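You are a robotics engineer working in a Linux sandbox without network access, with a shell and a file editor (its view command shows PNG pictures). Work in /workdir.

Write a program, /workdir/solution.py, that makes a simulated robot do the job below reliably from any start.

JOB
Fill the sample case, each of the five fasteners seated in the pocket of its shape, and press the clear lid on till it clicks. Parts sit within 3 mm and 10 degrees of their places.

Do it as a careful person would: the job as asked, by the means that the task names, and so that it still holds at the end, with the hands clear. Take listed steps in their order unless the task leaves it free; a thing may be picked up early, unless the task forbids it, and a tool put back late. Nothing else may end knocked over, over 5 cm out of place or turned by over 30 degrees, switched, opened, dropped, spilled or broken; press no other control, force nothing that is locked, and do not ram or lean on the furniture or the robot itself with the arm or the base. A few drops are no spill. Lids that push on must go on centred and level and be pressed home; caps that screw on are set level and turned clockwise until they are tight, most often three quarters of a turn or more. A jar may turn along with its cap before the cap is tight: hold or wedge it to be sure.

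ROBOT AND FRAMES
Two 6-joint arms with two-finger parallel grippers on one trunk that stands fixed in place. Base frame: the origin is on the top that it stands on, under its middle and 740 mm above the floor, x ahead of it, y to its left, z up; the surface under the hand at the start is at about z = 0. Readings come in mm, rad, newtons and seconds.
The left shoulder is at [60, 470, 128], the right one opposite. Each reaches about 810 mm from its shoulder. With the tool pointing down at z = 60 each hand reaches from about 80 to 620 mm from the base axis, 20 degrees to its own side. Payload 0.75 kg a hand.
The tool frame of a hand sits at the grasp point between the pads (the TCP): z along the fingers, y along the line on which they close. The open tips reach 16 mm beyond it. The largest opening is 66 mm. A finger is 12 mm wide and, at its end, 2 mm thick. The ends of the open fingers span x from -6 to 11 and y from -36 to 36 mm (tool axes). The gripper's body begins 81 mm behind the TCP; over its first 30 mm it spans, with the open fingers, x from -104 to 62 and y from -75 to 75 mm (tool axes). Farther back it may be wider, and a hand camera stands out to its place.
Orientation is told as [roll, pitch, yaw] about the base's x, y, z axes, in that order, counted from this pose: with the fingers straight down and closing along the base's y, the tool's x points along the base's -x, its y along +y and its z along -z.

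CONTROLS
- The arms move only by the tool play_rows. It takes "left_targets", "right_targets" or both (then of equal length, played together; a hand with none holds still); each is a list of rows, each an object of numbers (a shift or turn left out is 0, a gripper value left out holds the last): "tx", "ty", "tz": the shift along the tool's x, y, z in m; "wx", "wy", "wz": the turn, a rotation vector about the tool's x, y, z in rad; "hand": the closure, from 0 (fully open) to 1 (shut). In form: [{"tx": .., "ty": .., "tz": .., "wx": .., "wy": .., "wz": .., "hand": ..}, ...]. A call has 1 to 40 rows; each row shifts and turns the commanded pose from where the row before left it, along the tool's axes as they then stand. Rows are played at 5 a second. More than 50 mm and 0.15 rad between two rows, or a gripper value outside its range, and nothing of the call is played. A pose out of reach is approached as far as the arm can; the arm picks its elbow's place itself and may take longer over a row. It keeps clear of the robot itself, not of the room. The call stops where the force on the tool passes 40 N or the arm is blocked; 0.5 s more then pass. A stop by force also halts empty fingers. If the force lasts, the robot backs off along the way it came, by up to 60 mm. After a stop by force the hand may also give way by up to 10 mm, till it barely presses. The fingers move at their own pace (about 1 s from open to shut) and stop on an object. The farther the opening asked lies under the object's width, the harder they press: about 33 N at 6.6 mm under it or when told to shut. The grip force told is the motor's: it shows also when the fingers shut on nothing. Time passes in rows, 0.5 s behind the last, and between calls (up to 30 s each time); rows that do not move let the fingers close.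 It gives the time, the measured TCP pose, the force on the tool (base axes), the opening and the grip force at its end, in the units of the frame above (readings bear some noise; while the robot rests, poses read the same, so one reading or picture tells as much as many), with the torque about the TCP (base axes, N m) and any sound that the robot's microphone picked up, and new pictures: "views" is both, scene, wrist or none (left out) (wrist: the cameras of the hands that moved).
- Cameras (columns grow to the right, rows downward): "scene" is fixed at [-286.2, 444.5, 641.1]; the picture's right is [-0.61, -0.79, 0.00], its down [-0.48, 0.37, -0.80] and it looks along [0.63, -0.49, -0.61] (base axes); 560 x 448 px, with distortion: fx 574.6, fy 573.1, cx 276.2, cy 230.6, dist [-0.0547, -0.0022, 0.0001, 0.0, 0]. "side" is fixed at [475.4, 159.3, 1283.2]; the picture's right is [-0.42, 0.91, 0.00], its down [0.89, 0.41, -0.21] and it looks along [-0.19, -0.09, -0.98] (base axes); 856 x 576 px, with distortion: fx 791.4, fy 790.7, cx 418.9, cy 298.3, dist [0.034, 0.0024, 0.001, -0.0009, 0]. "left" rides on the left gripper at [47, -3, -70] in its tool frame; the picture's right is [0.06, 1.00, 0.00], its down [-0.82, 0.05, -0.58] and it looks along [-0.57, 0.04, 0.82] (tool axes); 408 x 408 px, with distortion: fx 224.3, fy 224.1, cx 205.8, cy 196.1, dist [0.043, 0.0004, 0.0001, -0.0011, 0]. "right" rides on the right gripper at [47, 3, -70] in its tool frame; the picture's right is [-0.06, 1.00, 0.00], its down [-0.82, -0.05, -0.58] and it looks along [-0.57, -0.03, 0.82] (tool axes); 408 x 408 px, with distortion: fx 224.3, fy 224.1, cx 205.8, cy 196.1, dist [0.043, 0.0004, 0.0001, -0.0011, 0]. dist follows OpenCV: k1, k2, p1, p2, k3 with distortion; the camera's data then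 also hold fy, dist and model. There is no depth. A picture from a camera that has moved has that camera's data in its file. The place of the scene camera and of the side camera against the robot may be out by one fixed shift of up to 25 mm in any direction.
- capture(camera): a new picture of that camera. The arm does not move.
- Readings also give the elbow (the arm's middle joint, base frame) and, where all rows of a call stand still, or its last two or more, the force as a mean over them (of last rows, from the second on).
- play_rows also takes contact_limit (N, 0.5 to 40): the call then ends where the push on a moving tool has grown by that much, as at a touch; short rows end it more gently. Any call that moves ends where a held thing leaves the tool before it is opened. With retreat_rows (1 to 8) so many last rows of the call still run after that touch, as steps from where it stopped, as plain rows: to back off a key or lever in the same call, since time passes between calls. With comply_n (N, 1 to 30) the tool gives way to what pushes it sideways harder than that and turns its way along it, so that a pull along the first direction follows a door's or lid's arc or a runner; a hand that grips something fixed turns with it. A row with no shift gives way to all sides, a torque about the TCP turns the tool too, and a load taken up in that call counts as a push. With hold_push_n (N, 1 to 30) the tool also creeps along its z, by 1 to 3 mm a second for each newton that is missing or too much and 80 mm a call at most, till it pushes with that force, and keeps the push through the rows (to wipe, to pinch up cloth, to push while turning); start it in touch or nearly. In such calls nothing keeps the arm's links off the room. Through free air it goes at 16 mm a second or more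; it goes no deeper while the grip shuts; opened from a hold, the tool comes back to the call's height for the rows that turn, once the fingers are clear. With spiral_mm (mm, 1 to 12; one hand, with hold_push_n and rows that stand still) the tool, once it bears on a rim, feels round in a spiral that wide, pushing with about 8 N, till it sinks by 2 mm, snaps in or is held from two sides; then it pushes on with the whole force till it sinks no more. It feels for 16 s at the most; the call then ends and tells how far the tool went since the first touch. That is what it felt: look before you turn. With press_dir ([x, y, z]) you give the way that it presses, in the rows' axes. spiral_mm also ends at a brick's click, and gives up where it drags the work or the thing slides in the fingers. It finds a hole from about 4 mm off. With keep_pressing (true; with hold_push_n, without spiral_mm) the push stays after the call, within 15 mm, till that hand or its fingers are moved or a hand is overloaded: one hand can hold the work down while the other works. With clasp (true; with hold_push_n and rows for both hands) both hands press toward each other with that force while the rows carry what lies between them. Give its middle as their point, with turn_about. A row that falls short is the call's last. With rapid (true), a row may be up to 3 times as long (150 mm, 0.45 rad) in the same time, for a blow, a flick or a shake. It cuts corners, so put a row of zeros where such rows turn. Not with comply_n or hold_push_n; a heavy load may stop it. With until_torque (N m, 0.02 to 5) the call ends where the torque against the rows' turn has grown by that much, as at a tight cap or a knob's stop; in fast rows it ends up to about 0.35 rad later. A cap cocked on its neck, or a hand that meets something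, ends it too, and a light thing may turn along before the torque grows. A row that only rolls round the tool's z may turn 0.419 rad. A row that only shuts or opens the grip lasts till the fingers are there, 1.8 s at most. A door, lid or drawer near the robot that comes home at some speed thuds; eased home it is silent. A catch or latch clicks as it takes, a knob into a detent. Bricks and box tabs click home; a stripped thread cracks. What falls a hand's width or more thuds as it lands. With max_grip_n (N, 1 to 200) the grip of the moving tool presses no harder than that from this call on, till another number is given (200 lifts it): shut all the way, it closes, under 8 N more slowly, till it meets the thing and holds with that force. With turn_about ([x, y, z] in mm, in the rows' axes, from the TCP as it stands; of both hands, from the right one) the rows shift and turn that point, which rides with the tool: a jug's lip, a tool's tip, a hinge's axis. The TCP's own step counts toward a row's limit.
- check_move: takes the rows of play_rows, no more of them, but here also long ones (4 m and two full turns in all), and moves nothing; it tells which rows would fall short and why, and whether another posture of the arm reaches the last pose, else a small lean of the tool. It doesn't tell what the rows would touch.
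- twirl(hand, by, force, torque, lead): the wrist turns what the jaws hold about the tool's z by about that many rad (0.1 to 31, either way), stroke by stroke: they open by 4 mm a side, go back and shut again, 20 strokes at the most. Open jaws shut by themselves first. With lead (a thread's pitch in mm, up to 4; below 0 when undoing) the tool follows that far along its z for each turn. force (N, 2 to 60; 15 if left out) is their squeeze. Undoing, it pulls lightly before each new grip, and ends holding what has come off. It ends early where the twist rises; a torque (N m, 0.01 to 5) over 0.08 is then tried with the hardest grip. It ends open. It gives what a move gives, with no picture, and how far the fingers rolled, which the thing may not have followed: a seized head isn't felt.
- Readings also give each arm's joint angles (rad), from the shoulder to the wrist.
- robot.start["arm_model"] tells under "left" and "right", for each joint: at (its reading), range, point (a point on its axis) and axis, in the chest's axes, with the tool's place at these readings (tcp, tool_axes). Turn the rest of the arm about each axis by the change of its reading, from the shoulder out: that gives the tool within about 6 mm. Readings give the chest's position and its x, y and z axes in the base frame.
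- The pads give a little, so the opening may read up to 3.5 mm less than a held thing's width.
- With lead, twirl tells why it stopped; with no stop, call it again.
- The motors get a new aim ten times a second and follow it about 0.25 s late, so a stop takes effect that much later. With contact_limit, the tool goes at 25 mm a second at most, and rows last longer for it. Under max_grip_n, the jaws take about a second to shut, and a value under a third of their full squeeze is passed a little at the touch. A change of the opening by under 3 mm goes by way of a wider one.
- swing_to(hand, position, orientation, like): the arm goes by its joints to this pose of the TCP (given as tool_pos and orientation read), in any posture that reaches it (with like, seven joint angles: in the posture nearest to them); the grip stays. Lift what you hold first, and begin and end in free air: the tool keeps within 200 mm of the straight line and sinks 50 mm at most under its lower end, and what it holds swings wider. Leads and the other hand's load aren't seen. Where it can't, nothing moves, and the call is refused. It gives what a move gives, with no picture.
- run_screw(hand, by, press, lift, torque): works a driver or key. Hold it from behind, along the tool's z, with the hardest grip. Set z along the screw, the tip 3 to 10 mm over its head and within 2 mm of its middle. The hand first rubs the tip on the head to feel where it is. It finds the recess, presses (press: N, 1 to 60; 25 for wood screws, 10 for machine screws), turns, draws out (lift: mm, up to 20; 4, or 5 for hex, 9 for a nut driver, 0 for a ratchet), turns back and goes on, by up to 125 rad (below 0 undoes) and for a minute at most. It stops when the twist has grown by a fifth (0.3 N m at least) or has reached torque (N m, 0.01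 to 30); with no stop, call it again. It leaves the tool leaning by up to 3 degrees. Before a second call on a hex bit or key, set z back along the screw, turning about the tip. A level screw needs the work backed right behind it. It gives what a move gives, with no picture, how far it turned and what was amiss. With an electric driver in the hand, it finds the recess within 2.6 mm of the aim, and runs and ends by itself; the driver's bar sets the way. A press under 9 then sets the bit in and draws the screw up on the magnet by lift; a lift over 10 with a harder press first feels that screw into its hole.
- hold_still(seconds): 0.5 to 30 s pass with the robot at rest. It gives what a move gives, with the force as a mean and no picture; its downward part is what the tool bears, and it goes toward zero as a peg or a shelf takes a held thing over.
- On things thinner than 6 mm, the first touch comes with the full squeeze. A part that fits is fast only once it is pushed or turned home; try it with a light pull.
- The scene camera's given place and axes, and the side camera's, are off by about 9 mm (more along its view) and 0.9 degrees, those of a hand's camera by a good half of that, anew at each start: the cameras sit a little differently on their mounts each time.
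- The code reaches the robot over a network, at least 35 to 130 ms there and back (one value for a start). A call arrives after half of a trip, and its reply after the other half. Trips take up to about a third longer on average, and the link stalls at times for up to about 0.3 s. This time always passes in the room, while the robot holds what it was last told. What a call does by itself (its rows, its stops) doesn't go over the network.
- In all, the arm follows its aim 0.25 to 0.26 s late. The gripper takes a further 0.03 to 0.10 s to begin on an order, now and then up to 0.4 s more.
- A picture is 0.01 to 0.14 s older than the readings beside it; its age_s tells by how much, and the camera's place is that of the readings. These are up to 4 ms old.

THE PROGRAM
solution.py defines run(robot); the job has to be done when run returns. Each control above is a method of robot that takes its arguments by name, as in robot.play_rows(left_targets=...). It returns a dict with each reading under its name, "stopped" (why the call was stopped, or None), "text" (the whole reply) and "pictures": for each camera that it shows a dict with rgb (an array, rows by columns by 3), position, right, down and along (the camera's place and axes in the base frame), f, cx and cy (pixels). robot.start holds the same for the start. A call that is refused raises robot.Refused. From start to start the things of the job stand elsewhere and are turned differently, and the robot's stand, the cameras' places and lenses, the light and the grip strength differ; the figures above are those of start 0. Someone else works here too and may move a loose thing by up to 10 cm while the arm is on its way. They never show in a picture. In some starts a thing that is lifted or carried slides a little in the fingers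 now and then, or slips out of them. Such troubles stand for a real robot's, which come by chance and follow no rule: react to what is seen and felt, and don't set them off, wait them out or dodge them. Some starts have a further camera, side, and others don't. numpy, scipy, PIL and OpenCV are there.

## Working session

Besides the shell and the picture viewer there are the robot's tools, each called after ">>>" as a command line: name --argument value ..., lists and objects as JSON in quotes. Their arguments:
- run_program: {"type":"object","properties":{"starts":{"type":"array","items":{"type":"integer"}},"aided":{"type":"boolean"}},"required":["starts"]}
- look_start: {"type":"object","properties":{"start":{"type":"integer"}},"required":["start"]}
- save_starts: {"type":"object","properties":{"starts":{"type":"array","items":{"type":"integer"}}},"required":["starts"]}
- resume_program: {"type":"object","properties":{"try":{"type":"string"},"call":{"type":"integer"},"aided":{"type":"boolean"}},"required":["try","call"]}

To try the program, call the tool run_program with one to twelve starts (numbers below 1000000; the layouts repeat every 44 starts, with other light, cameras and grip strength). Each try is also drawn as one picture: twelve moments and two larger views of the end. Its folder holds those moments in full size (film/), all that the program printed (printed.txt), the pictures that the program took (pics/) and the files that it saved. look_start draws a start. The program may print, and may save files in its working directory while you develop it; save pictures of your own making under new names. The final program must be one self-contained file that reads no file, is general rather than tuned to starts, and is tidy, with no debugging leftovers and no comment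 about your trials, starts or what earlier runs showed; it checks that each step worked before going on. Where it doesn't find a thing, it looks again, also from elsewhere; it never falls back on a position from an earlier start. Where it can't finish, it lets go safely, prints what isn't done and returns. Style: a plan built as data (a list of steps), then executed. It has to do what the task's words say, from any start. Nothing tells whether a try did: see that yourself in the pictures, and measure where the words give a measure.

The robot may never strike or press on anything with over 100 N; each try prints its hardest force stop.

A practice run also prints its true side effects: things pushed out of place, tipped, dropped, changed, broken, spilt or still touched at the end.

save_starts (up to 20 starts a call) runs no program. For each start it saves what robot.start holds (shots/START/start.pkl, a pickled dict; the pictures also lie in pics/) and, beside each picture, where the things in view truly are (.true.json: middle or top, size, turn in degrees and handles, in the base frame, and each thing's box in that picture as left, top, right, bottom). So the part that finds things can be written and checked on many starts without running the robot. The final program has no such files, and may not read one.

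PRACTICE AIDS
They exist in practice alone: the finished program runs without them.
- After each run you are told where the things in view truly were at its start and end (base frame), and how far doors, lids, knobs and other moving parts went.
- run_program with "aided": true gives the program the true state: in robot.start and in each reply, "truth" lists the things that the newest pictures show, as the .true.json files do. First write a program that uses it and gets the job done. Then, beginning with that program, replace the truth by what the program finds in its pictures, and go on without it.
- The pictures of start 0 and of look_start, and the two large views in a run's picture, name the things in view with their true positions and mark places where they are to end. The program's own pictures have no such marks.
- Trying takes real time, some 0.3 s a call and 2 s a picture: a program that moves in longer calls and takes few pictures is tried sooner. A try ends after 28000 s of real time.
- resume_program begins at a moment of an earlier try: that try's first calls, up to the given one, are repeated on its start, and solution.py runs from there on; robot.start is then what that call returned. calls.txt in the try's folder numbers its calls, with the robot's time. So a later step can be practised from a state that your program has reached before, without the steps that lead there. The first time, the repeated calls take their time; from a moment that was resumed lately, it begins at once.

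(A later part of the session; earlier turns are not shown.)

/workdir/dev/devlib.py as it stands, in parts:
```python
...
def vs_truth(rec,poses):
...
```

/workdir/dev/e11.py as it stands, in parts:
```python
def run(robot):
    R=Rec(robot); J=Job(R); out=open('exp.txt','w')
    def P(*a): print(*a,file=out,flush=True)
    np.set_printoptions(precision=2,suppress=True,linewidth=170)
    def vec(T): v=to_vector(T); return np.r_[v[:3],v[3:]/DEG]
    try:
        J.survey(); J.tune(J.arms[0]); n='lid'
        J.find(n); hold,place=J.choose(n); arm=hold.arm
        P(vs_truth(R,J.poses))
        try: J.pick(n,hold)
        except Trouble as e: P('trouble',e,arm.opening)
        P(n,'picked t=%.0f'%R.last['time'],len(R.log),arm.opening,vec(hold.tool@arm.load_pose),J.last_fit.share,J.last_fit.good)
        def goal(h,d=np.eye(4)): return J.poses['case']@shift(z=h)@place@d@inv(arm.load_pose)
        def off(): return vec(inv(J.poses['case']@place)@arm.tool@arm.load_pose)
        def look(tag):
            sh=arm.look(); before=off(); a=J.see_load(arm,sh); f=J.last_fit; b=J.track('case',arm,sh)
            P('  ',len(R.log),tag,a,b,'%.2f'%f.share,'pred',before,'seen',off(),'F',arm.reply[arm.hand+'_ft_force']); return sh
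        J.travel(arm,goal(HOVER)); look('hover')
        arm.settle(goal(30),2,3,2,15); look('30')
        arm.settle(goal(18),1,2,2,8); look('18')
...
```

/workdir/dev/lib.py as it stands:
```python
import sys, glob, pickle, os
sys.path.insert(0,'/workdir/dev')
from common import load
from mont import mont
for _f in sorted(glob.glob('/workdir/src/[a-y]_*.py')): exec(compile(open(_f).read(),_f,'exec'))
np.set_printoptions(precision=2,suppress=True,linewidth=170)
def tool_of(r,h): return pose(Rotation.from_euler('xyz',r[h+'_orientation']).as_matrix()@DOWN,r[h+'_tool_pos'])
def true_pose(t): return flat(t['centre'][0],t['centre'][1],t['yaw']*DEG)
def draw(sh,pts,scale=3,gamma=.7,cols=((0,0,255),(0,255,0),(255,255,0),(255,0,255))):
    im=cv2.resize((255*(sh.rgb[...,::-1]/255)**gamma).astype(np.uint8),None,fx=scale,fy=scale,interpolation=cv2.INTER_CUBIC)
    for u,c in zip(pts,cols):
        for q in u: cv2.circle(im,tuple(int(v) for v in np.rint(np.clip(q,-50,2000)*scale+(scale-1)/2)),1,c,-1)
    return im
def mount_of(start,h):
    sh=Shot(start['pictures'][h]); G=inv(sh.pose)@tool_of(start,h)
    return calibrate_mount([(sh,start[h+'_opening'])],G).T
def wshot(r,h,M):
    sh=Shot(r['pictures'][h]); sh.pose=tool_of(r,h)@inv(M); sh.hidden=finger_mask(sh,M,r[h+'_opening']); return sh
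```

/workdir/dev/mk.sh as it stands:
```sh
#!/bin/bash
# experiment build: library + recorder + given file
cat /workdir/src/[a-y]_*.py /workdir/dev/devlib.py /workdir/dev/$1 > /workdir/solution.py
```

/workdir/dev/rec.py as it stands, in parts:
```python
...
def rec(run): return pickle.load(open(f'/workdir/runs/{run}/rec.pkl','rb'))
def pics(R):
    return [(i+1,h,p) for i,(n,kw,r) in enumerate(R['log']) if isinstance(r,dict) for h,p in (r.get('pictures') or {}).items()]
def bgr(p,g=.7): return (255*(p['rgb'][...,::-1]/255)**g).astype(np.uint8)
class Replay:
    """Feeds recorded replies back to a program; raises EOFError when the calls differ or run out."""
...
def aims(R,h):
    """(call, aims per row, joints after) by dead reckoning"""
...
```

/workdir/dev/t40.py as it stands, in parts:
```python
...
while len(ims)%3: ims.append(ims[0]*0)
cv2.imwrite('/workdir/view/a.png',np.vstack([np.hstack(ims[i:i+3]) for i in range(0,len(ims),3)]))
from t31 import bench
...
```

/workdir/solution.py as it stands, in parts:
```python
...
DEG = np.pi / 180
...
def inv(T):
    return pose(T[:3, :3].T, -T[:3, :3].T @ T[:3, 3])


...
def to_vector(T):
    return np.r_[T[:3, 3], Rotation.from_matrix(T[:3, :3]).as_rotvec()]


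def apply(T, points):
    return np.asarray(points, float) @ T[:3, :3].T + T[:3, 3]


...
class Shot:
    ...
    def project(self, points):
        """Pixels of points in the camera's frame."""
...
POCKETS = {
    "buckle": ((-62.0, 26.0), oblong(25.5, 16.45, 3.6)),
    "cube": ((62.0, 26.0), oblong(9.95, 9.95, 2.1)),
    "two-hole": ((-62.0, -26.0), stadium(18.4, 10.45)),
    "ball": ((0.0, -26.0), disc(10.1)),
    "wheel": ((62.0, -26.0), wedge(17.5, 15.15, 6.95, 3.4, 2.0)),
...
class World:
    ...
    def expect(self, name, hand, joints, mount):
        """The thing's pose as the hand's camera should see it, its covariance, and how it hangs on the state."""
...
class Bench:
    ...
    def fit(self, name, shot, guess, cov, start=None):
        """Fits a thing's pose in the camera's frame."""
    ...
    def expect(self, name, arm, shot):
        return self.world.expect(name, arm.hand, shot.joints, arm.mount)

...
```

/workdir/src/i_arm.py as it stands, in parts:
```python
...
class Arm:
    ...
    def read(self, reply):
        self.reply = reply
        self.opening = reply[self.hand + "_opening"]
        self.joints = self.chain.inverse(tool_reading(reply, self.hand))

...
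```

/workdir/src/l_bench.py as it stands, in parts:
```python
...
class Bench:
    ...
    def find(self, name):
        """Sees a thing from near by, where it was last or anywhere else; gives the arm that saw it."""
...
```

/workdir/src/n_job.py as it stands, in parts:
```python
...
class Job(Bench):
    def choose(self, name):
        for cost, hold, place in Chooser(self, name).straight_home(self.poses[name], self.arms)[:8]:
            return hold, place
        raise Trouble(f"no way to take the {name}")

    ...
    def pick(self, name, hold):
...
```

```bash
cd /workdir && cat runs/016_start2/exp.txt; cat runs/016_start2/calls.txt | cut -c1-150; cat > dev/show.py <<'E'
from rec import *
import sys
R=rec(sys.argv[1]); P=pics(R)
a=int(sys.argv[2]) if len(sys.argv)>2 else 0; b=int(sys.argv[3]) if len(sys.argv)>3 else 10**9
ims=[]
for i,h,p in P:
    if a<=i<=b:
        im=bgr(p,.7).copy(); cv2.putText(im,'%d %s'%(i,h[0]),(5,20),0,.7,(0,0,255),2); ims.append(im)
n=3 if len(ims)<=9 else 4
ims=ims[-12:]
while len(ims)%n: ims.append(ims[0]*0)
cv2.imwrite('/workdir/view/a.png',np.vstack([np.hstack(ims[i:i+n]) for i in range(0,len(ims),n)]))
E
cd dev && python3 show.py 016_start2
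```

```text
ball:(23,7,0°) buckle:(28,11,-3°) case:(3,-1,-1°) cube:(22,10,-2°) lid:(2,-1,-1°) two-hole:(26,11,-1°) wheel:(-1,20,2°)
trouble the lid has gone 31.0
1 3.1 s play_rows
2 3.2 s check_move
3 5.3 s play_rows
4 6.1 s play_rows
5 7.2 s check_move
6 10.4 s play_rows
7 11.1 s play_rows
8 11.9 s check_move
9 14.9 s play_rows
10 15.7 s play_rows
11 16.6 s check_move
12 19.7 s play_rows
13 20.5 s play_rows
14 21.3 s check_move
15 24.5 s play_rows
16 25.2 s play_rows
17 33.9 s play_rows
18 34.6 s play_rows
19 36.1 s play_rows
20 36.9 s play_rows
21 37.6 s play_rows
```

View /workdir/view/a.png

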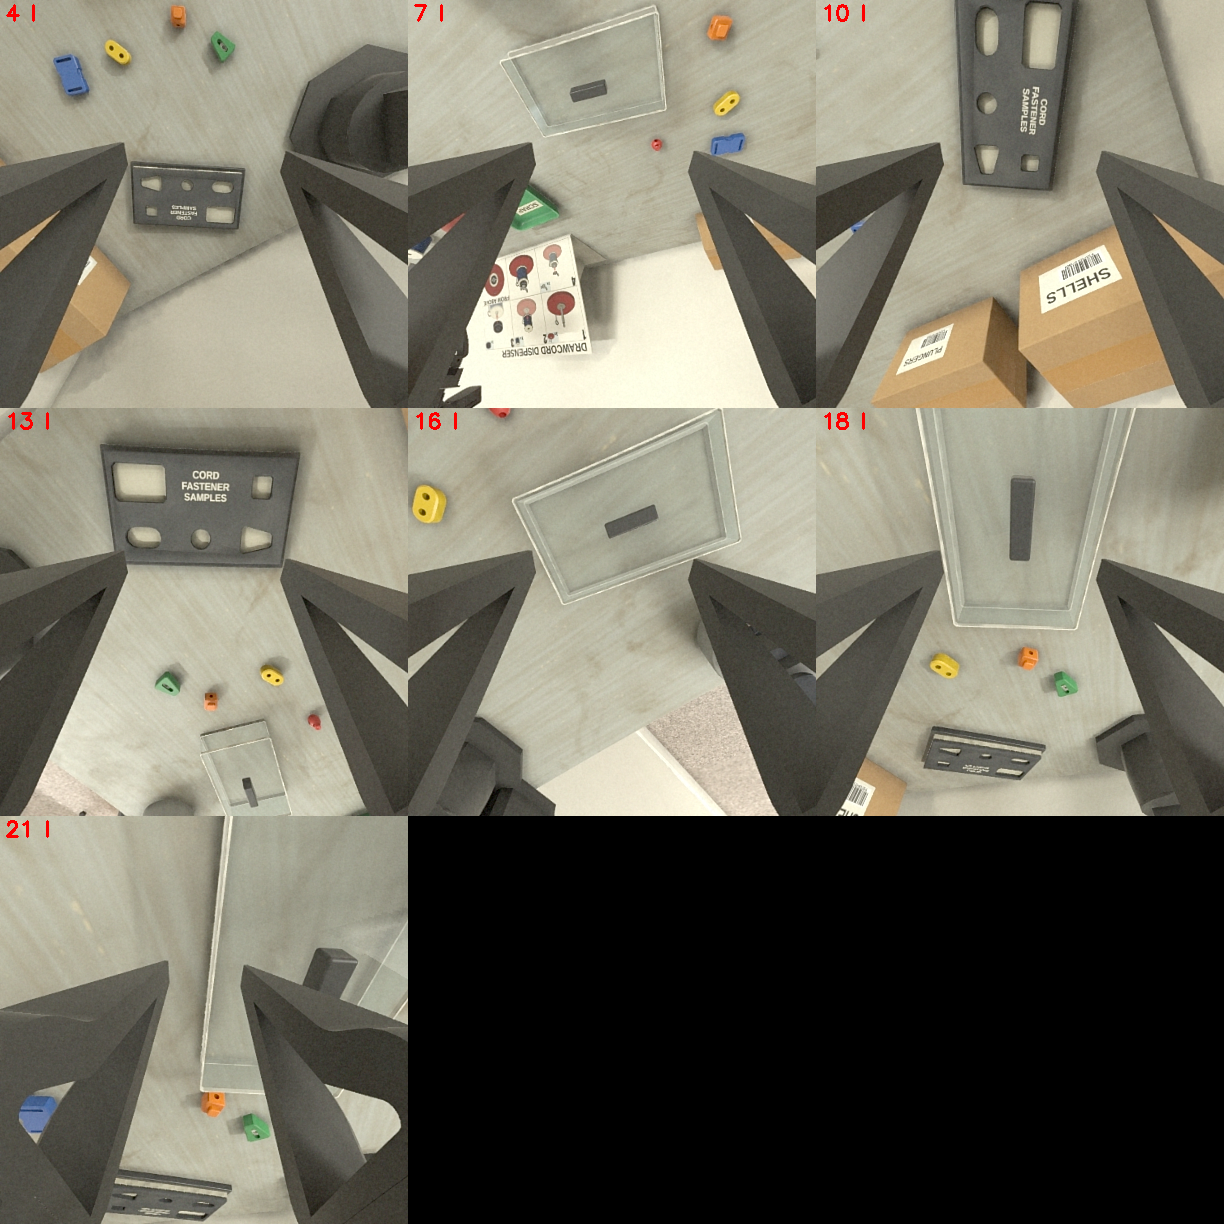

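```bash
cd /workdir && python3 - <<'E'
p='dev/e11.py'; s=open(p).read()
s=s.replace("""        J.find(n); hold,place=J.choose(n); arm=hold.arm
        P(vs_truth(R,J.poses))
        try: J.pick(n,hold)
        except Trouble as e: P('trouble',e,arm.opening)
""","""        for k in range(3):
            J.find(n); hold,place=J.choose(n); arm=hold.arm
            P(vs_truth(R,J.poses))
            try: J.pick(n,hold); break
            except Trouble as e:
                P('trouble',e,arm.opening)
                if arm.load: break
""")
open(p,'w').write(s)
E
bash dev/mk.sh e11.py
```

```text
(no output)
```

>>> run_program --starts '[2]' --aided true

```text
start 2: the program ran to its end; ended at 92 s after 69 calls; force stops 0; side effects: none; picture: runs/017_start2/film.png
truly, at the start (base frame, mm): sample case middle [365.0, 426.0, 11.0], turned -35.0 degrees; two-hole stopper middle [328.0, 185.0, 7.0], turned -67.0 degrees; ball stopper middle [342.0, 68.0, 11.0], turned 161.0 degrees; wheel stopper middle [193.0, 257.0, 7.0], turned -77.0 degrees; strap buckle middle [407.0, 172.0, 7.0], turned 71.0 degrees; cube stopper middle [227.0, 196.0, 11.0], turned -36.0 degrees; case lid middle [195.0, 32.0, 25.0], turned -107.0 degrees; scrap tray middle [335.0, -280.0, 13.0], turned -90.0 degrees; stock carton middle [655.0, 150.0, 50.0], turned -93.0 degrees
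truly, at the end (base frame, mm): sample case middle [366.0, 426.0, 11.0], turned -35.0 degrees; two-hole stopper middle [328.0, 185.0, 7.0], turned -67.0 degrees; ball stopper middle [342.0, 68.0, 11.0], turned 161.0 degrees; wheel stopper middle [193.0, 257.0, 7.0], turned -77.0 degrees; strap buckle middle [407.0, 172.0, 7.0], turned 71.0 degrees; cube stopper middle [227.0, 196.0, 11.0], turned -36.0 degrees; case lid middle [370.0, 429.0, 42.0], turned 147.0 degrees; dispenser foot middle [325.0, -480.0, 49.0], turned -90.0 degrees; scrap tray middle [335.0, -280.0, 13.0], turned -90.0 degrees; leaflet middle [604.0, -480.0, 133.0], turned -90.0 degrees; stock carton middle [645.0, 420.0, 60.0], turned -88.0 degrees; spool middle [305.0, -650.0, 29.0], turned -90.0 degrees; empty spool middle [415.0, -720.0, 29.0], turned -90.0 degrees; stock carton middle [655.0, 150.0, 50.0], turned -93.0 degrees
```

```bash
cd /workdir && r=$(ls runs | tail -1); cat runs/$r/exp.txt; cd dev; python3 show.py $r 25
```

```text
ball:(23,7,0°) buckle:(28,11,-3°) case:(3,-1,-1°) cube:(21,11,-2°) lid:(1,-1,-1°) two-hole:(25,11,-1°) wheel:(-1,21,2°)
lid picked t=46 29 13.3 [ 0.57  0.18  1.77  0.2  -0.03  0.36] 0.9057591623036649 173
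   31 hover True False 0.75 pred [ 0.85 -2.98 61.31 -0.51  0.3   0.33] seen [ 0.79 -3.87 61.39 -1.58  0.42  0.29] F [7.6, -1.5, -1.0]
   33 30 True False 0.84 pred [ 0.44  0.27 31.92  0.04 -0.21  0.07] seen [ 0.44  0.22 31.88  0.02 -0.28 -0.07] F [0.7, 0.4, 1.8]
   35 18 True False 0.84 pred [ 0.41  0.05 18.07 -0.17  0.14  0.01] seen [ 0.47  0.07 18.08 -0.17  0.09 -0.01] F [1.3, -0.2, 1.9]
   miss [ 0.53 -0.17  3.08] [ 0.47  0.07 18.08 -0.17  0.09 -0.01]
   miss [ 0.88 -0.24  0.59] [ 0.86  0.19 15.59 -0.22 -0.02  0.06]
   miss [-0.45 -0.22 -0.82] [-0.29 -0.62 14.18 -0.27  0.1   0.07]
   miss [-0.87 -0.11 -1.12] [-0.73 -0.78 13.88 -0.27  0.16  0.07]
   miss [-0.86  0.09 -1.32] [-0.84 -0.61 13.68 -0.27  0.16  0.08]
   miss [-0.86  0.09 -1.32] [-0.84 -0.61 13.68 -0.27  0.16  0.08]
   miss [-1.54 -0.03 -0.93] [-1.47 -1.19 14.07 -0.39  0.39  0.13]
   miss [-0.98 -0.11 -0.44] [-1.03 -0.89 14.56 -0.34  0.5   0.06]
   44 15 True False 0.83 pred [-0.55 -0.55 15.46 -0.34  0.5   0.06] seen [-0.54 -0.51 15.45 -0.3   0.51  0.03] F [-6.4, 0.5, -2.3]
45 [-0.31 -0.56 15.26 -0.41  0.51  0.03] [-4.5, 0.8, -1.2] None []
46 [ 0.08 -0.15 14.56 -0.29  0.51  0.03] [-3.3, 0.4, 0.2] None []
47 [ 0.67  0.06 13.46 -0.29  0.52  0.04] [-2.9, 0.7, 0.5] None []
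   48 down True False 0.85 pred [ 1.22  0.12 13.27 -0.34  0.4  -0.02] seen [ 1.23  0.15 13.27 -0.3   0.39 -0.03] F [-2.1, 1.1, 0.9]
49 [ 1.82  0.54 12.58 -0.29  0.27 -0.02] [-0.6, 1.1, 1.6] None []
50 [ 2.51  0.76 12.18 -0.18  0.22 -0.02] [-0.1, 1.2, 5.7] None []
51 [ 2.59  0.83 12.08 -0.18  0.22 -0.02] [-2.8, 0.9, 8.6] None []
   52 down True False 0.84 pred [ 2.73  0.89 12.08 -0.18  0.16  0.04] seen [ 2.65  0.81 12.1  -0.28  0.24  0.01] F [-1.9, 0.6, 9.4]
53 [ 2.65  0.81 12.1  -0.28  0.24  0.01] [-4.8, 1.0, 12.9] None []
54 [ 2.8   1.11 11.99 -0.17  0.19  0.01] [-5.5, 0.7, 17.5] None []
55 [ 2.99  1.7  11.61 -0.16  0.07  0.13] [-7.6, 0.8, 19.6] None []
   56 down True False 0.85 pred [ 3.06  1.85 11.6  -0.05  0.07  0.13] seen [ 2.75  1.33 11.64 -0.86  0.47  0.19] F [-7.5, 1.4, 19.4]
57 [ 3.06  1.74 11.45 -0.86  0.36  0.31] [-5.4, 2.1, 22.7] None []
58 [ 3.38  2.35 11.56 -0.8   0.24  0.31] [-6.7, 2.2, 23.9] None []
59 [ 3.81  2.93 11.27 -0.69  0.07  0.42] [-5.8, 1.9, 26.5] None []
   60 down True False 0.88 pred [ 3.82  3.17 11.16 -0.57  0.07  0.42] seen [ 3.13  2.08 11.38 -2.19  0.96  0.67] F [-5.7, 2.4, 27.3]
   61 end True False 0.88 pred [ 3.32  2.15 11.29 -2.19  0.84  0.73] seen [ 3.13  2.08 11.38 -2.22  1.07  0.57] F [-6.4, 3.1, 27.0]
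time: 79.8
left_tool_pos: [373.5, 428.9, 71.7]
left_orientation: [0.035, 0.026, -0.641]
left_ft_force: [-6.4, 3.1, 27.0]
left_mean force: [-6.1, 2.91, 27.13]
left_wrist_torque: [-0.27, 0.61, 0.11]
left_opening: 13.4
left_finger_force: 33.0
left_joint angles: [0.159, 0.007, 0.0, 2.112, -0.051, 1.031, -0.457]
left_elbow: [120.9, 460.0, 428.2]
right_tool_pos: [368.8, -421.9, 237.1]
right_orientation: [0.019, 0.0, 0.0]
right_ft_force: [0.1, 0.6, -0.1]
right_mean force: [0.4, 0.24, 0.16]
right_wrist_torque: [-0.03, -0.02, -0.01]
right_opening: 66.0
right_finger_force: 0.0
right_joint angles: [0.143, -0.157, 0.0, 1.717, 0.019, 1.58, 0.143]
right_elbow: [71.9, -468.2, 433.9]
left joints allow a turn about the tool's z of: [2.443, -3.491]
chest position: [0.2, -0.2, 128.0]
chest axes: [[1.0, 0.0, 0.0003], [0.0, 1.0, 0.0004], [-0.0003, -0.0004, 1.0]]
time: 82.6
left_tool_pos: [373.7, 429.1, 71.7]
left_orientation: [0.035, 0.026, -0.637]
left_ft_force: [-5.9, 2.3, 22.2]
left_mean force: [-6.14, 2.85, 21.18]
left_wrist_torque: [-0.28, 0.43, 0.11]
left_opening: 13.4
left_finger_force: 33.1
left_joint angles: [0.157, 0.007, 0.0, 2.112, -0.051, 1.03, -0.456]
left_elbow: [120.9, 460.0, 428.2]
right_tool_pos: [368.8, -421.9, 237.1]
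right_orientation: [0.019, 0.0, 0.0]
right_ft_force: [0.2, 0.5, -0.3]
right_mean force: [0.33, 0.03, -0.21]
right_wrist_torque: [-0.06, 0.02, 0.0]
right_opening: 66.0
right_finger_force: 0.2
right_joint angles: [0.143, -0.157, 0.0, 1.717, 0.019, 1.58, 0.143]
right_elbow: [71.9, -468.2, 433.9]
left joints allow a turn about the tool's z of: [2.443, -3.491]
chest position: [0.2, -0.2, 128.0]
chest axes: [[1.0, 0.0, 0.0003], [0.0, 1.0, 0.0003], [-0.0003, -0.0003, 1.0]]
   63 20 True False 0.88 pred [ 3.22  2.45 11.37 -2.12  1.01  0.8 ] seen [ 3.19  2.43 11.41 -2.12  1.03  0.81] F [-6.6, 2.0, 20.9]
time: 86.0
left_tool_pos: [376.0, 430.0, 70.6]
left_orientation: [0.042, 0.014, -0.633]
left_ft_force: [-8.6, 4.5, 31.9]
left_mean force: [-7.68, 3.76, 30.92]
left_wrist_torque: [-0.38, 0.59, 0.14]
left_opening: 14.2
left_finger_force: 33.4
left_joint angles: [0.154, 0.007, 0.0, 2.115, -0.052, 1.012, -0.452]
left_elbow: [121.0, 461.0, 427.9]
right_tool_pos: [368.7, -422.1, 237.3]
right_orientation: [0.019, 0.0, 0.0]
right_ft_force: [0.9, 0.2, 0.4]
right_mean force: [0.64, 0.19, 0.0]
right_wrist_torque: [0.0, 0.01, -0.02]
right_opening: 66.0
right_finger_force: 0.1
right_joint angles: [0.143, -0.157, 0.0, 1.717, 0.019, 1.58, 0.143]
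right_elbow: [71.9, -468.2, 433.9]
left joints allow a turn about the tool's z of: [2.618, -3.491]
chest position: [0.2, -0.2, 128.0]
chest axes: [[1.0, 0.0, 0.0004], [0.0, 1.0, 0.0004], [-0.0004, -0.0004, 1.0]]
   65 30 True False 0.58 pred [ 5.07  5.02 10.24 -1.82  0.4   1.11] seen [ 5.62  5.    9.85 -2.63 -0.28  1.18] F [-8.3, 3.9, 32.4]
```

View /workdir/view/a.png

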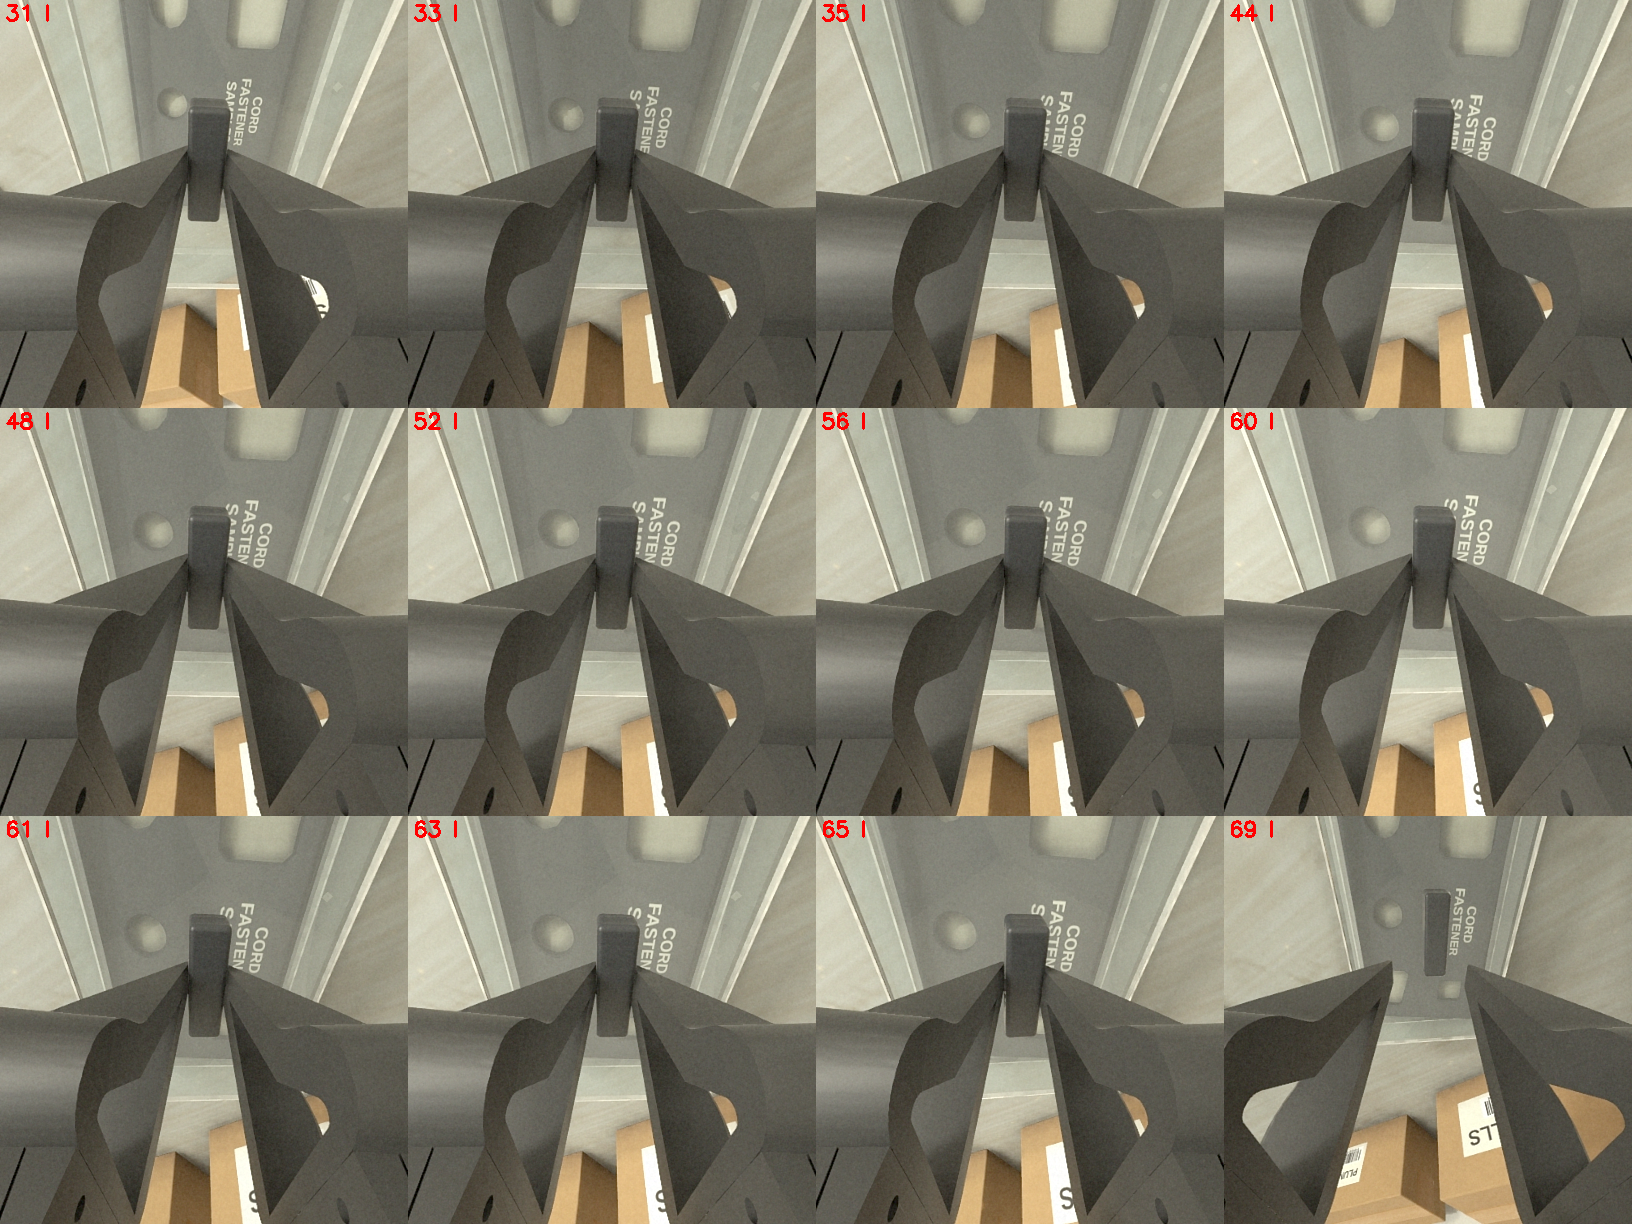

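```bash
cd /workdir/dev && cat > t41.py <<'E'
from rec import *
import sys
R=rec(sys.argv[1]); C,out=aims(R,'left')
np.set_printoptions(precision=1,suppress=True,linewidth=200,formatter={'float':lambda v:'%6.1f'%v})
pa=pq=None
for i,qs,q,r in out:
    a=qs[-1]
    if pa is not None and int(sys.argv[2])<=i<=int(sys.argv[3]): print('%3d %2d'%(i,len(qs)),'da',np.clip(1000*(a-pa),-99,99),'dq',np.clip(1000*(q-pq),-99,99),'d',1000*(a-q))
    pa,pq=a,q
E
python3 t41.py 017_start2 19 50; python3 t41.py 015_start39 3 70
```

```text
 19  3 da [  -0.2   42.6   85.0    9.7  -99.0    1.4] dq [  -0.9   37.5   74.6   10.3  -99.0    4.5] d [  -3.0    0.1    8.7   10.8   -4.9   -2.9]
 20  1 da [   0.8   10.4    4.8   -0.6   -9.7  -10.2] dq [  -1.1   14.1    1.6   -0.3   -7.3   -7.7] d [  -1.2   -3.6   11.9   10.4   -7.3   -5.4]
 21  1 da [   0.0    0.0    0.0    0.0    0.0    0.0] dq [  -0.8    0.7   -0.4    1.7    0.9   -1.3] d [  -0.4   -4.3   12.4    8.7   -8.2   -4.1]
 22  1 da [   7.6  -23.9    1.8   -8.3   -0.2   12.8] dq [   4.1   -0.0    5.1   -5.5   -6.2    8.0] d [   3.1  -28.2    9.0    5.9   -2.1    0.7]
 23  3 da [  -0.4   40.0   25.0   10.9  -45.4   -9.7] dq [   1.5   13.5   24.9    7.4  -46.8   -0.2] d [   1.2   -1.7    9.1    9.4   -0.8   -8.7]
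 24  2 da [  -6.5    7.4    1.5  -10.5   -1.4   -2.4] dq [  -4.7    6.0    4.6   -5.9   -3.5   -5.3] d [  -0.6   -0.4    6.1    4.8    1.4   -5.8]
 25  1 da [   7.8    1.3  -17.1    9.4   10.1    9.9] dq [   5.3    6.7   -7.4    2.0   10.7   10.5] d [   1.9   -5.8   -3.5   12.1    0.8   -6.4]
 26  1 da [  -7.5  -25.7   18.4    0.4  -16.6  -14.6] dq [  -4.9    0.2    0.6    5.3   -8.4  -16.8] d [  -0.7  -31.7   14.2    7.2   -7.4   -4.2]
 27  2 da [   0.0    0.0    0.0    0.0    0.0    0.0] dq [   0.4   -0.6    1.3   -3.5   -3.1    1.7] d [  -1.1  -31.1   12.9   10.7   -4.3   -6.0]
 28  1 da [   0.0    0.0    0.0    0.0    0.0    0.0] dq [   0.1   -0.6    0.9   -0.9   -1.0    0.4] d [  -1.2  -30.6   12.0   11.5   -3.4   -6.4]
 29  1 da [   0.0    0.0    0.0    0.0    0.0    0.0] dq [  -0.1   -0.4    0.3   -0.0    0.1   -0.1] d [  -1.1  -30.1   11.6   11.5   -3.4   -6.3]
 30 24 da [ -99.0  -99.0   99.0  -22.8   58.2  -99.0] dq [ -99.0  -99.0   99.0   -4.6   50.8  -99.0] d [  -4.5  -14.0   -2.0   -6.7    4.0   -7.7]
 31  1 da [   0.0    0.0    0.0    0.0    0.0    0.0] dq [   0.4    0.5    0.5   -1.0    0.7    0.8] d [  -4.9  -14.5   -2.6   -5.7    3.2   -8.5]
 32  3 da [  10.4   47.4   77.6  -23.2  -99.0   17.3] dq [   4.4   27.8   74.4  -21.9  -99.0    9.7] d [   1.2    5.1    0.6   -7.0   -0.8   -1.0]
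 33  1 da [   0.0    0.0    0.0    0.0    0.0    0.0] dq [   0.1    0.2    0.9   -0.0   -1.1    0.1] d [   1.1    4.9   -0.3   -7.0    0.3   -1.1]
 34  2 da [   1.8   24.9   23.1   -2.5  -43.4    4.7] dq [   0.3   27.5   18.8    0.3  -40.0    2.0] d [   2.6    2.3    3.9   -9.8   -3.0    1.6]
 35  1 da [   0.0    0.0    0.0    0.0    0.0    0.0] dq [   0.6    1.1   -0.6   -1.0    1.2    1.1] d [   1.9    1.2    4.5   -8.8   -4.3    0.5]
 36  3 da [  -0.0    3.0    5.8   -0.3   -8.9    0.5] dq [  -1.0    4.5    4.1    1.8   -9.9   -0.5] d [   2.9   -0.3    6.3  -10.9   -3.2    1.5]
 37  1 da [  -0.1   -1.3    3.5   -0.1   -2.1    0.0] dq [   0.7    0.0    5.5   -0.1   -3.2    0.9] d [   2.2   -1.7    4.3  -10.8   -2.2    0.6]
 38  1 da [  -0.6   -0.2   -2.3    0.1    2.5   -0.8] dq [   0.2   -0.1    1.4   -0.5   -0.3    0.5] d [   1.4   -1.7    0.6  -10.2    0.6   -0.6]
 39  2 da [  -0.5    0.4   -4.0    0.1    3.5   -0.7] dq [  -0.6    0.3    0.5   -0.0   -0.7   -0.6] d [   1.5   -1.6   -3.8  -10.0    4.9   -0.8]
 40  2 da [   0.0    0.2   -4.3    0.2    4.1   -0.3] dq [   0.0    0.0    0.0    0.0    0.0    0.0] d [   1.6   -1.4   -8.1   -9.9    9.0   -1.0]
 41  2 da [   0.0    0.2   -4.3    0.2    4.1   -0.3] dq [   0.7    0.3   -1.8    0.1    6.1    1.4] d [   1.0   -1.5  -10.6   -9.8    7.1   -2.7]
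 42  2 da [  -0.5    2.3   -5.7    0.1    3.4   -0.8] dq [   1.2    1.7   -4.0   -2.0    3.6    1.0] d [  -0.7   -0.9  -12.3   -7.7    6.8   -4.5]
 43  1 da [  -0.5    1.6   -3.4    0.1    1.7   -0.6] dq [  -1.3    0.3   -3.5    2.1    4.0   -2.5] d [   0.1    0.5  -12.2   -9.7    4.5   -2.7]
 44  1 da [   0.0    0.0    0.0    0.0    0.0    0.0] dq [   1.0   -0.1   -0.2   -2.0   -0.5    2.0] d [  -0.9    0.6  -12.0   -7.7    5.0   -4.6]
 45  2 da [   0.2    2.6    2.6   -0.1   -5.2    0.5] dq [  -0.9    1.5   -1.1    2.0    0.5   -1.9] d [   0.2    1.7   -8.3   -9.9   -0.6   -2.3]
 46  2 da [   0.2    2.6    2.6   -0.1   -5.2    0.5] dq [   0.9    2.2    0.1   -2.1   -3.1    2.0] d [  -0.5    2.1   -5.8   -7.9   -2.7   -3.8]
 47  2 da [   0.2    2.6    2.6   -0.1   -5.2    0.5] dq [   0.3    3.8   -0.4   -0.1   -3.4    0.5] d [  -0.7    0.9   -2.8   -8.0   -4.5   -3.8]
 48  1 da [   0.0    0.0    0.0    0.0    0.0    0.0] dq [  -0.7    0.8   -0.3    2.0   -1.9   -2.6] d [   0.0    0.1   -2.5  -10.0   -2.6   -1.2]
 49  2 da [   0.2    2.7    2.5   -0.1   -5.2    0.5] dq [  -0.9    1.9    0.3    0.9   -4.0   -1.2] d [   1.1    0.9   -0.2  -11.1   -3.8    0.5]
 50  2 da [   0.2    2.7    2.5   -0.1   -5.2    0.5] dq [   1.4    1.5   -0.3   -1.5   -2.9    2.3] d [  -0.2    2.0    2.7   -9.7   -6.0   -1.3]
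  3  1 da [  -0.8   -0.0    0.0    0.0   -0.0   -0.8] dq [   0.0    0.0    0.0    0.0    0.0    0.0] d [  -4.4   -0.9    3.8    5.4   -2.4   -3.0]
  4  1 da [  -0.8   -0.0    0.0    0.0   -0.0   -0.8] dq [  -1.7   -0.3    0.4    0.0   -0.1   -1.7] d [  -3.6   -0.6    3.4    5.4   -2.3   -2.1]
  5  1 da [  -0.8   -0.0    0.0    0.0   -0.0   -0.8] dq [  -0.4   -0.1    1.2   -0.0   -1.1   -0.4] d [  -4.0   -0.6    2.3    5.4   -1.2   -2.5]
  6  1 da [  -0.8   -0.0    0.0    0.0   -0.0   -0.8] dq [   0.2   -0.1    0.5   -0.0   -0.4    0.2] d [  -5.0   -0.5    1.9    5.4   -0.9   -3.5]
  7  1 da [  -0.8   -0.0    0.0    0.0   -0.0   -0.8] dq [  -4.7    0.3    0.3    0.0   -0.6   -4.7] d [  -1.1   -0.9    1.6    5.4   -0.3    0.4]
  8  1 da [  -0.8   -0.0    0.0    0.0   -0.0   -0.8] dq [  -0.2   -0.1    0.5   -0.0   -0.4   -0.2] d [  -1.7   -0.8    1.2    5.4    0.1   -0.2]
  9  1 da [  -0.8   -0.0    0.0    0.0   -0.0   -0.8] dq [  -1.1    0.1    0.2    2.2   -0.4   -1.9] d [  -1.5   -0.9    1.0    3.2    0.5    0.9]
 10  1 da [  -0.8   -0.0    0.0    0.0   -0.0   -0.8] dq [   0.0    0.1    0.2   -0.0   -0.3    0.0] d [  -2.2   -1.1    0.8    3.2    0.8    0.1]
 11  1 da [  -0.8   -0.0    0.0    0.0   -0.0   -0.8] dq [   0.5    0.3   -0.1   -1.1    0.8    2.9] d [  -3.6   -1.4    0.9    4.3    0.0   -3.7]
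 12  1 da [  -0.8   -0.0    0.0    0.0   -0.0   -0.8] dq [  -2.2   -0.3   -0.3    1.1   -0.4   -4.6] d [  -2.1   -1.1    1.3    3.2    0.4    0.2]
 13  1 da [  -0.8   -0.0    0.0    0.0   -0.0   -0.8] dq [   0.0    0.1    0.2   -0.0   -0.3    0.0] d [  -2.9   -1.3    1.1    3.2    0.7   -0.6]
 14  1 da [  -0.8   -0.0    0.0    0.0   -0.0   -0.8] dq [   0.0    0.1    0.2   -0.0   -0.3    0.0] d [  -3.7   -1.4    0.9    3.2    1.0   -1.4]
 15  1 da [  -0.8   -0.0    0.0    0.0   -0.0   -0.8] dq [  -1.9   -0.0    0.1    0.0   -0.0   -1.9] d [  -2.7   -1.4    0.9    3.2    1.0   -0.3]
 16  1 da [  -0.8   -0.0    0.0    0.0   -0.0   -0.8] dq [   0.0    0.1    0.2   -0.0   -0.3    0.0] d [  -3.4   -1.5    0.7    3.2    1.4   -1.1]
 17  1 da [ -15.3   -0.1    0.2    0.0   -0.0  -15.3] dq [ -13.8   -0.2    0.3    0.0   -0.1  -13.8] d [  -5.0   -1.5    0.7    3.2    1.4   -2.6]
 18 11 da [  26.3    0.4   -0.5   -0.1    0.1   26.4] dq [  23.3    1.1   -1.2   -0.0    2.1   23.3] d [  -1.9   -2.2    1.3    3.2   -0.6    0.5]
 19  1 da [  -2.6   -0.1    0.1    0.0   -0.0   -2.6] dq [  -1.5   -0.0    0.1    0.0   -0.0   -1.5] d [  -3.0   -2.2    1.4    3.2   -0.6   -0.7]
 20  1 da [  -2.6   -0.1    0.1    0.0   -0.0   -2.6] dq [  -0.9   -1.2    1.3    0.0   -0.1   -0.9] d [  -4.7   -1.1    0.1    3.2   -0.5   -2.4]
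 21  1 da [  -2.6   -0.1    0.1    0.0   -0.0   -2.6] dq [  -4.7    0.6    0.6    0.0   -1.2   -4.7] d [  -2.7   -1.7   -0.4    3.2    0.7   -0.4]
 22  1 da [  -2.6   -0.1    0.1    0.0   -0.0   -2.6] dq [  -2.4   -0.6    1.1    0.0   -0.6   -2.4] d [  -2.9   -1.2   -1.5    3.2    1.3   -0.6]
 23  1 da [  -2.6   -0.0    0.1    0.0   -0.0   -2.6] dq [  -1.9    1.3   -1.4    0.0    2.1   -1.9] d [  -3.7   -2.6   -0.0    3.2   -0.9   -1.4]
 24  1 da [  -2.6   -0.0    0.0    0.0   -0.0   -2.6] dq [  -3.6    1.2   -2.3   -0.0    1.2   -3.6] d [  -2.8   -3.8    2.4    3.2   -2.0   -0.4]
 25  1 da [  -2.6   -0.0    0.0    0.0   -0.0   -2.6] dq [  -1.7   -0.4    0.1   -0.0    0.2   -1.7] d [  -3.7   -3.4    2.3    3.2   -2.3   -1.4]
 26  1 da [  -2.6   -0.0    0.0    0.0   -0.0   -2.6] dq [  -5.2   -0.2    1.0   -0.0   -0.8   -5.2] d [  -1.2   -3.2    1.3    3.2   -1.4    1.2]
 27  1 da [  -2.6   -0.0    0.0    0.0   -0.0   -2.6] dq [  -2.4   -0.5   -0.1   -0.0    0.5   -2.4] d [  -1.4   -2.8    1.3    3.2   -2.0    0.9]
 28  1 da [  -2.6   -0.0    0.0    0.0   -0.0   -2.6] dq [  -2.2    0.3   -0.8   -0.0    0.5   -2.2] d [  -1.8   -3.1    2.1    3.2   -2.4    0.5]
 29  1 da [  -2.6    0.0   -0.0    0.0    0.0   -2.6] dq [  -1.9   -0.3   -0.4   -0.0    0.6   -1.9] d [  -2.6   -2.8    2.5    3.2   -3.1   -0.2]
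 30  1 da [  -2.6    0.0   -0.0    0.0    0.0   -2.6] dq [  -1.1    0.0   -0.0   -0.0   -0.0   -1.1] d [  -4.1   -2.8    2.5    3.2   -3.1   -1.8]
 31  1 da [  -2.6    0.0   -0.0    0.0    0.0   -2.6] dq [  -1.5    0.8   -0.0   -0.0   -0.8   -1.5] d [  -5.2   -3.6    2.5    3.3   -2.3   -2.9]
 32  1 da [  -2.6    0.0   -0.0    0.0    0.0   -2.6] dq [  -4.6   -0.4   -0.1   -0.0    0.5   -4.6] d [  -3.2   -3.1    2.5    3.3   -2.8   -0.9]
 33  1 da [  10.5   -0.1    0.1   -0.0   -0.0   10.6] dq [   5.9    0.2   -0.3   -1.1    0.1    8.3] d [   1.4   -3.4    2.9    4.3   -2.9    1.3]
 34 11 da [  26.3    0.4   -0.5   -0.1    0.1   26.4] dq [  31.3   -0.4    0.9    1.1   -0.4   28.9] d [  -3.5   -2.5    1.4    3.1   -2.3   -1.2]
 35  5 da [  -2.6   -0.1    0.1    0.0   -0.0   -2.6] dq [  -6.1    0.2    0.2   -0.0   -0.3   -4.1] d [  -0.0   -2.8    1.3    3.1   -2.0    0.3]
 36  5 da [  -2.6   -0.1    0.1    0.0   -0.0   -2.6] dq [   0.0    0.0    0.0    0.0    0.0    0.0] d [  -2.7   -2.8    1.4    3.1   -2.1   -2.3]
 37  5 da [  -2.6   -0.1    0.1    0.0   -0.0   -2.6] dq [  -3.0    0.5   -0.3   -0.0   -0.2   -3.0] d [  -2.3   -3.4    1.8    3.2   -1.9   -2.0]
 38  5 da [  -2.6   -0.1    0.1    0.0   -0.0   -2.6] dq [  -3.0   -0.1    0.1   -0.0   -0.0   -3.0] d [  -2.0   -3.4    1.8    3.2   -1.9   -1.6]
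 39  5 da [  -2.6   -0.0    0.1    0.0   -0.0   -2.6] dq [  -1.9   -0.0    0.1   -0.0   -0.0   -3.9] d [  -2.7   -3.4    1.8    3.2   -1.9   -0.4]
 40  5 da [  -2.6   -0.0    0.0    0.0   -0.0   -2.6] dq [  -1.8   -0.9    1.2   -0.0   -0.3   -1.8] d [  -3.5   -2.5    0.6    3.2   -1.6   -1.2]
 41  5 da [  -2.6   -0.0    0.0    0.0   -0.0   -2.6] dq [  -3.2    1.1   -1.2   -0.0    0.1   -3.2] d [  -3.0   -3.7    1.9    3.2   -1.6   -0.7]
 42  5 da [  -2.6   -0.0    0.0    0.0   -0.0   -2.6] dq [  -2.0    0.2   -0.3   -0.0    0.1   -2.0] d [  -3.6   -3.9    2.2    3.2   -1.7   -1.3]
 43  5 da [  -2.6   -0.0    0.0    0.0   -0.0   -2.6] dq [  -4.5   -0.3    0.8   -0.0   -0.5   -4.5] d [  -1.8   -3.6    1.4    3.2   -1.2    0.6]
 44  5 da [  -2.6   -0.0    0.0    0.0   -0.0   -2.6] dq [  -0.6    0.3   -0.1   -0.0   -0.2   -0.6] d [  -3.8   -3.9    1.5    3.2   -1.0   -1.5]
 45  5 da [  -2.6    0.0   -0.0    0.0    0.0   -2.6] dq [  -4.1   -1.1    0.8   -0.0    0.3   -4.1] d [  -2.4   -2.8    0.7    3.2   -1.3   -0.1]
 46  5 da [  -2.6    0.0   -0.0    0.0    0.0   -2.6] dq [  -3.7    0.7   -0.2   -0.0   -0.5   -3.7] d [  -1.3   -3.5    0.9    3.3   -0.8    1.0]
 47  5 da [  -2.6    0.0   -0.0    0.0    0.0   -2.6] dq [  -0.9   -0.1    0.5   -0.0   -0.4   -0.9] d [  -3.0   -3.4    0.4    3.3   -0.4   -0.7]
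 48  5 da [  -2.6    0.0   -0.0    0.0    0.0   -2.6] dq [  -0.7    0.0   -0.0   -0.0   -0.0   -0.7] d [  -4.9   -3.3    0.3    3.3   -0.4   -2.6]
 49  1 da [  10.5   -0.1    0.1   -0.0   -0.0   10.6] dq [   3.0   -0.0    0.0    0.0    0.0    5.0] d [   2.7   -3.4    0.4    3.2   -0.4    3.0]
 50 11 da [  26.3    0.4   -0.5   -0.1    0.1   26.4] dq [  33.8   -0.6   -0.6   -1.1    1.3   32.2] d [  -4.8   -2.4    0.5    4.2   -1.6   -2.9]
 51  1 da [  -0.1   -0.0    0.0    0.0   -0.0   -0.1] dq [  -0.4   -0.0    0.0   -0.0   -0.0   -0.4] d [  -4.6   -2.4    0.5    4.2   -1.6   -2.6]
 52  1 da [  -0.1   -0.0    0.0    0.0   -0.0   -0.1] dq [   0.0    0.0    0.0    0.0    0.0    0.0] d [  -4.7   -2.4    0.5    4.2   -1.6   -2.8]
 53  1 da [  -0.1   -0.0    0.0    0.0   -0.0   -0.1] dq [  -0.4   -0.0    0.0   -0.0   -0.0   -0.4] d [  -4.5   -2.4    0.5    4.2   -1.6   -2.5]
 54  1 da [  -0.1   -0.0    0.0    0.0   -0.0   -0.1] dq [  -0.2    0.2   -0.3   -0.0    0.1   -0.2] d [  -4.4   -2.6    0.8    4.2   -1.7   -2.5]
 55  1 da [  -0.1   -0.0    0.0    0.0   -0.0   -0.1] dq [  -2.1    0.8   -0.4   -0.0   -0.4   -2.1] d [  -2.5   -3.4    1.2    4.2   -1.2   -0.5]
 56  1 da [  -0.1   -0.0    0.0    0.0   -0.0   -0.1] dq [  -1.7    0.2   -0.2   -0.0    0.1   -1.7] d [  -0.9   -3.6    1.4    4.2   -1.3    1.0]
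 57  1 da [  -0.1   -0.0    0.0    0.0   -0.0   -0.1] dq [  -1.1    0.6   -0.8    1.1    0.2    0.5] d [   0.0   -4.2    2.2    3.1   -1.5    0.4]
 58  1 da [  -0.1   -0.0    0.0    0.0   -0.0   -0.1] dq [  -0.5   -0.0    0.0    1.1   -0.0   -0.9] d [   0.4   -4.2    2.2    2.1   -1.5    1.2]
 59  1 da [  -0.1   -0.0    0.0    0.0   -0.0   -0.1] dq [   0.5    0.0   -0.0   -1.1    0.0    0.9] d [  -0.2   -4.2    2.3    3.1   -1.5    0.1]
 60  1 da [  -0.1   -0.0    0.0    0.0   -0.0   -0.1] dq [  -1.3   -0.2   -0.1    1.1    0.3   -1.7] d [   0.9   -4.1    2.4    2.1   -1.8    1.7]
 61  1 da [  -0.1   -0.0    0.0    0.0   -0.0   -0.1] dq [   0.0    0.0    0.0    0.0    0.0    0.0] d [   0.8   -4.1    2.4    2.1   -1.8    1.6]
 62  1 da [  -0.1   -0.0    0.0    0.0   -0.0   -0.1] dq [   0.0    0.0    0.0    0.0    0.0    0.0] d [   0.6   -4.1    2.4    2.1   -1.8    1.4]
 63  1 da [  -0.1   -0.0    0.0    0.0   -0.0   -0.1] dq [  -0.2   -0.2    0.3   -0.0   -0.1   -0.2] d [   0.7   -3.9    2.1    2.1   -1.7    1.5]
 64  1 da [  -0.1   -0.0    0.0    0.0   -0.0   -0.1] dq [   0.0    0.0    0.0    0.0    0.0    0.0] d [   0.6   -3.9    2.1    2.1   -1.7    1.3]
 65  1 da [ -24.5   -0.3    0.5    0.1   -0.1  -24.5] dq [ -23.0   -0.0   -0.3   -0.0    0.3  -23.0] d [  -0.9   -4.2    2.9    2.1   -2.1   -0.2]
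 66 11 da [   0.0  -30.2   41.0    0.0  -10.8   -0.0] dq [  -1.3  -40.7   51.9   -0.0  -14.2   -3.3] d [   0.4    6.4   -8.0    2.1    1.2    3.1]
 67  1 da [  -0.0    0.9   -1.2   -0.0    0.3    0.0] dq [   0.0    0.3   -0.8    0.0    0.5   -0.0] d [   0.4    7.0   -8.5    2.1    1.1    3.1]
 68  1 da [  -0.0    0.9   -1.2   -0.0    0.3    0.0] dq [  -0.6    2.5   -2.2   -0.0    0.7   -0.6] d [   1.0    5.4   -7.5    2.1    0.6    3.7]
 69  1 da [  -0.0    0.9   -1.2   -0.0    0.3    0.0] dq [   0.0    0.3   -0.8    0.0    0.5   -0.0] d [   1.0    6.1   -7.9    2.1    0.5    3.7]
 70  1 da [  -0.0    0.9   -1.2   -0.0    0.3    0.0] dq [  -0.4    1.4   -0.4   -0.0   -1.0   -0.4] d [   1.4    5.6   -8.7    2.1    1.8    4.1]
```

```bash
cd /workdir/dev && cat > t42.py <<'E'
from rec import *
import sys
R=rec('017_start2')
src=open('/workdir/runs/017_start2/solution.py').read()
G={}; exec(src,G)
os.chdir('/tmp')
ims=[]
Bn=G['Bench']; old=Bn.track
rp=Replay(R)
def track(s,name,arm,shot):
    if name=='case' and rp.i in (31,33,35,52):
        e=s.expect(name,arm,shot); f=s.fit(name,shot,*e[:2])
        v=to_vector(inv(e[0])@f.T)
        print(rp.i,f.share,f.good,v[:3],v[3:]/DEG,np.sqrt(np.diag(e[1]))[:3],np.sqrt(np.diag(f.cov))[:3])
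        p,n,q,ok=G['case_matcher'](list(POCKETS))(shot,f.T,2)
        here=shot.project(apply(f.T,p))
        p2,n2,q2,ok2=G['lid_matcher'](shot)(shot,arm.mount@arm.load_pose,2)
        im=draw(shot,[here[~ok],q[ok],q2[ok2]],scale=2,gamma=1.0)[:620]
        ims.append(im)
    return old(s,name,arm,shot)
Bn.track=track
try: G['run'](rp)
except EOFError as e: print(e)
cv2.imwrite('/workdir/view/a.png',np.vstack([np.hstack(ims[:2]),np.hstack(ims[2:])]))
E
python3 t42.py
```

```text
31 0.5833333333333334 63 [ 0.08 -0.58  0.14] [-0.08  0.05 -0.04] [0.83 0.82 0.46] [0.26 0.12 0.31]
33 0.5420560747663551 58 [ 0.43 -0.79  0.3 ] [-0.07 -0.   -0.08] [0.86 0.84 0.47] [0.22 0.12 0.25]
35 0.5980392156862745 61 [ 0.22 -0.75  0.14] [ 0.01  0.04 -0.04] [0.89 0.86 0.48] [0.18 0.11 0.23]
52 0.34375 33 [ 0.48 -0.88  0.09] [ 0.04 -0.01 -0.07] [0.9  0.87 0.48] [0.2  0.15 0.29]
```

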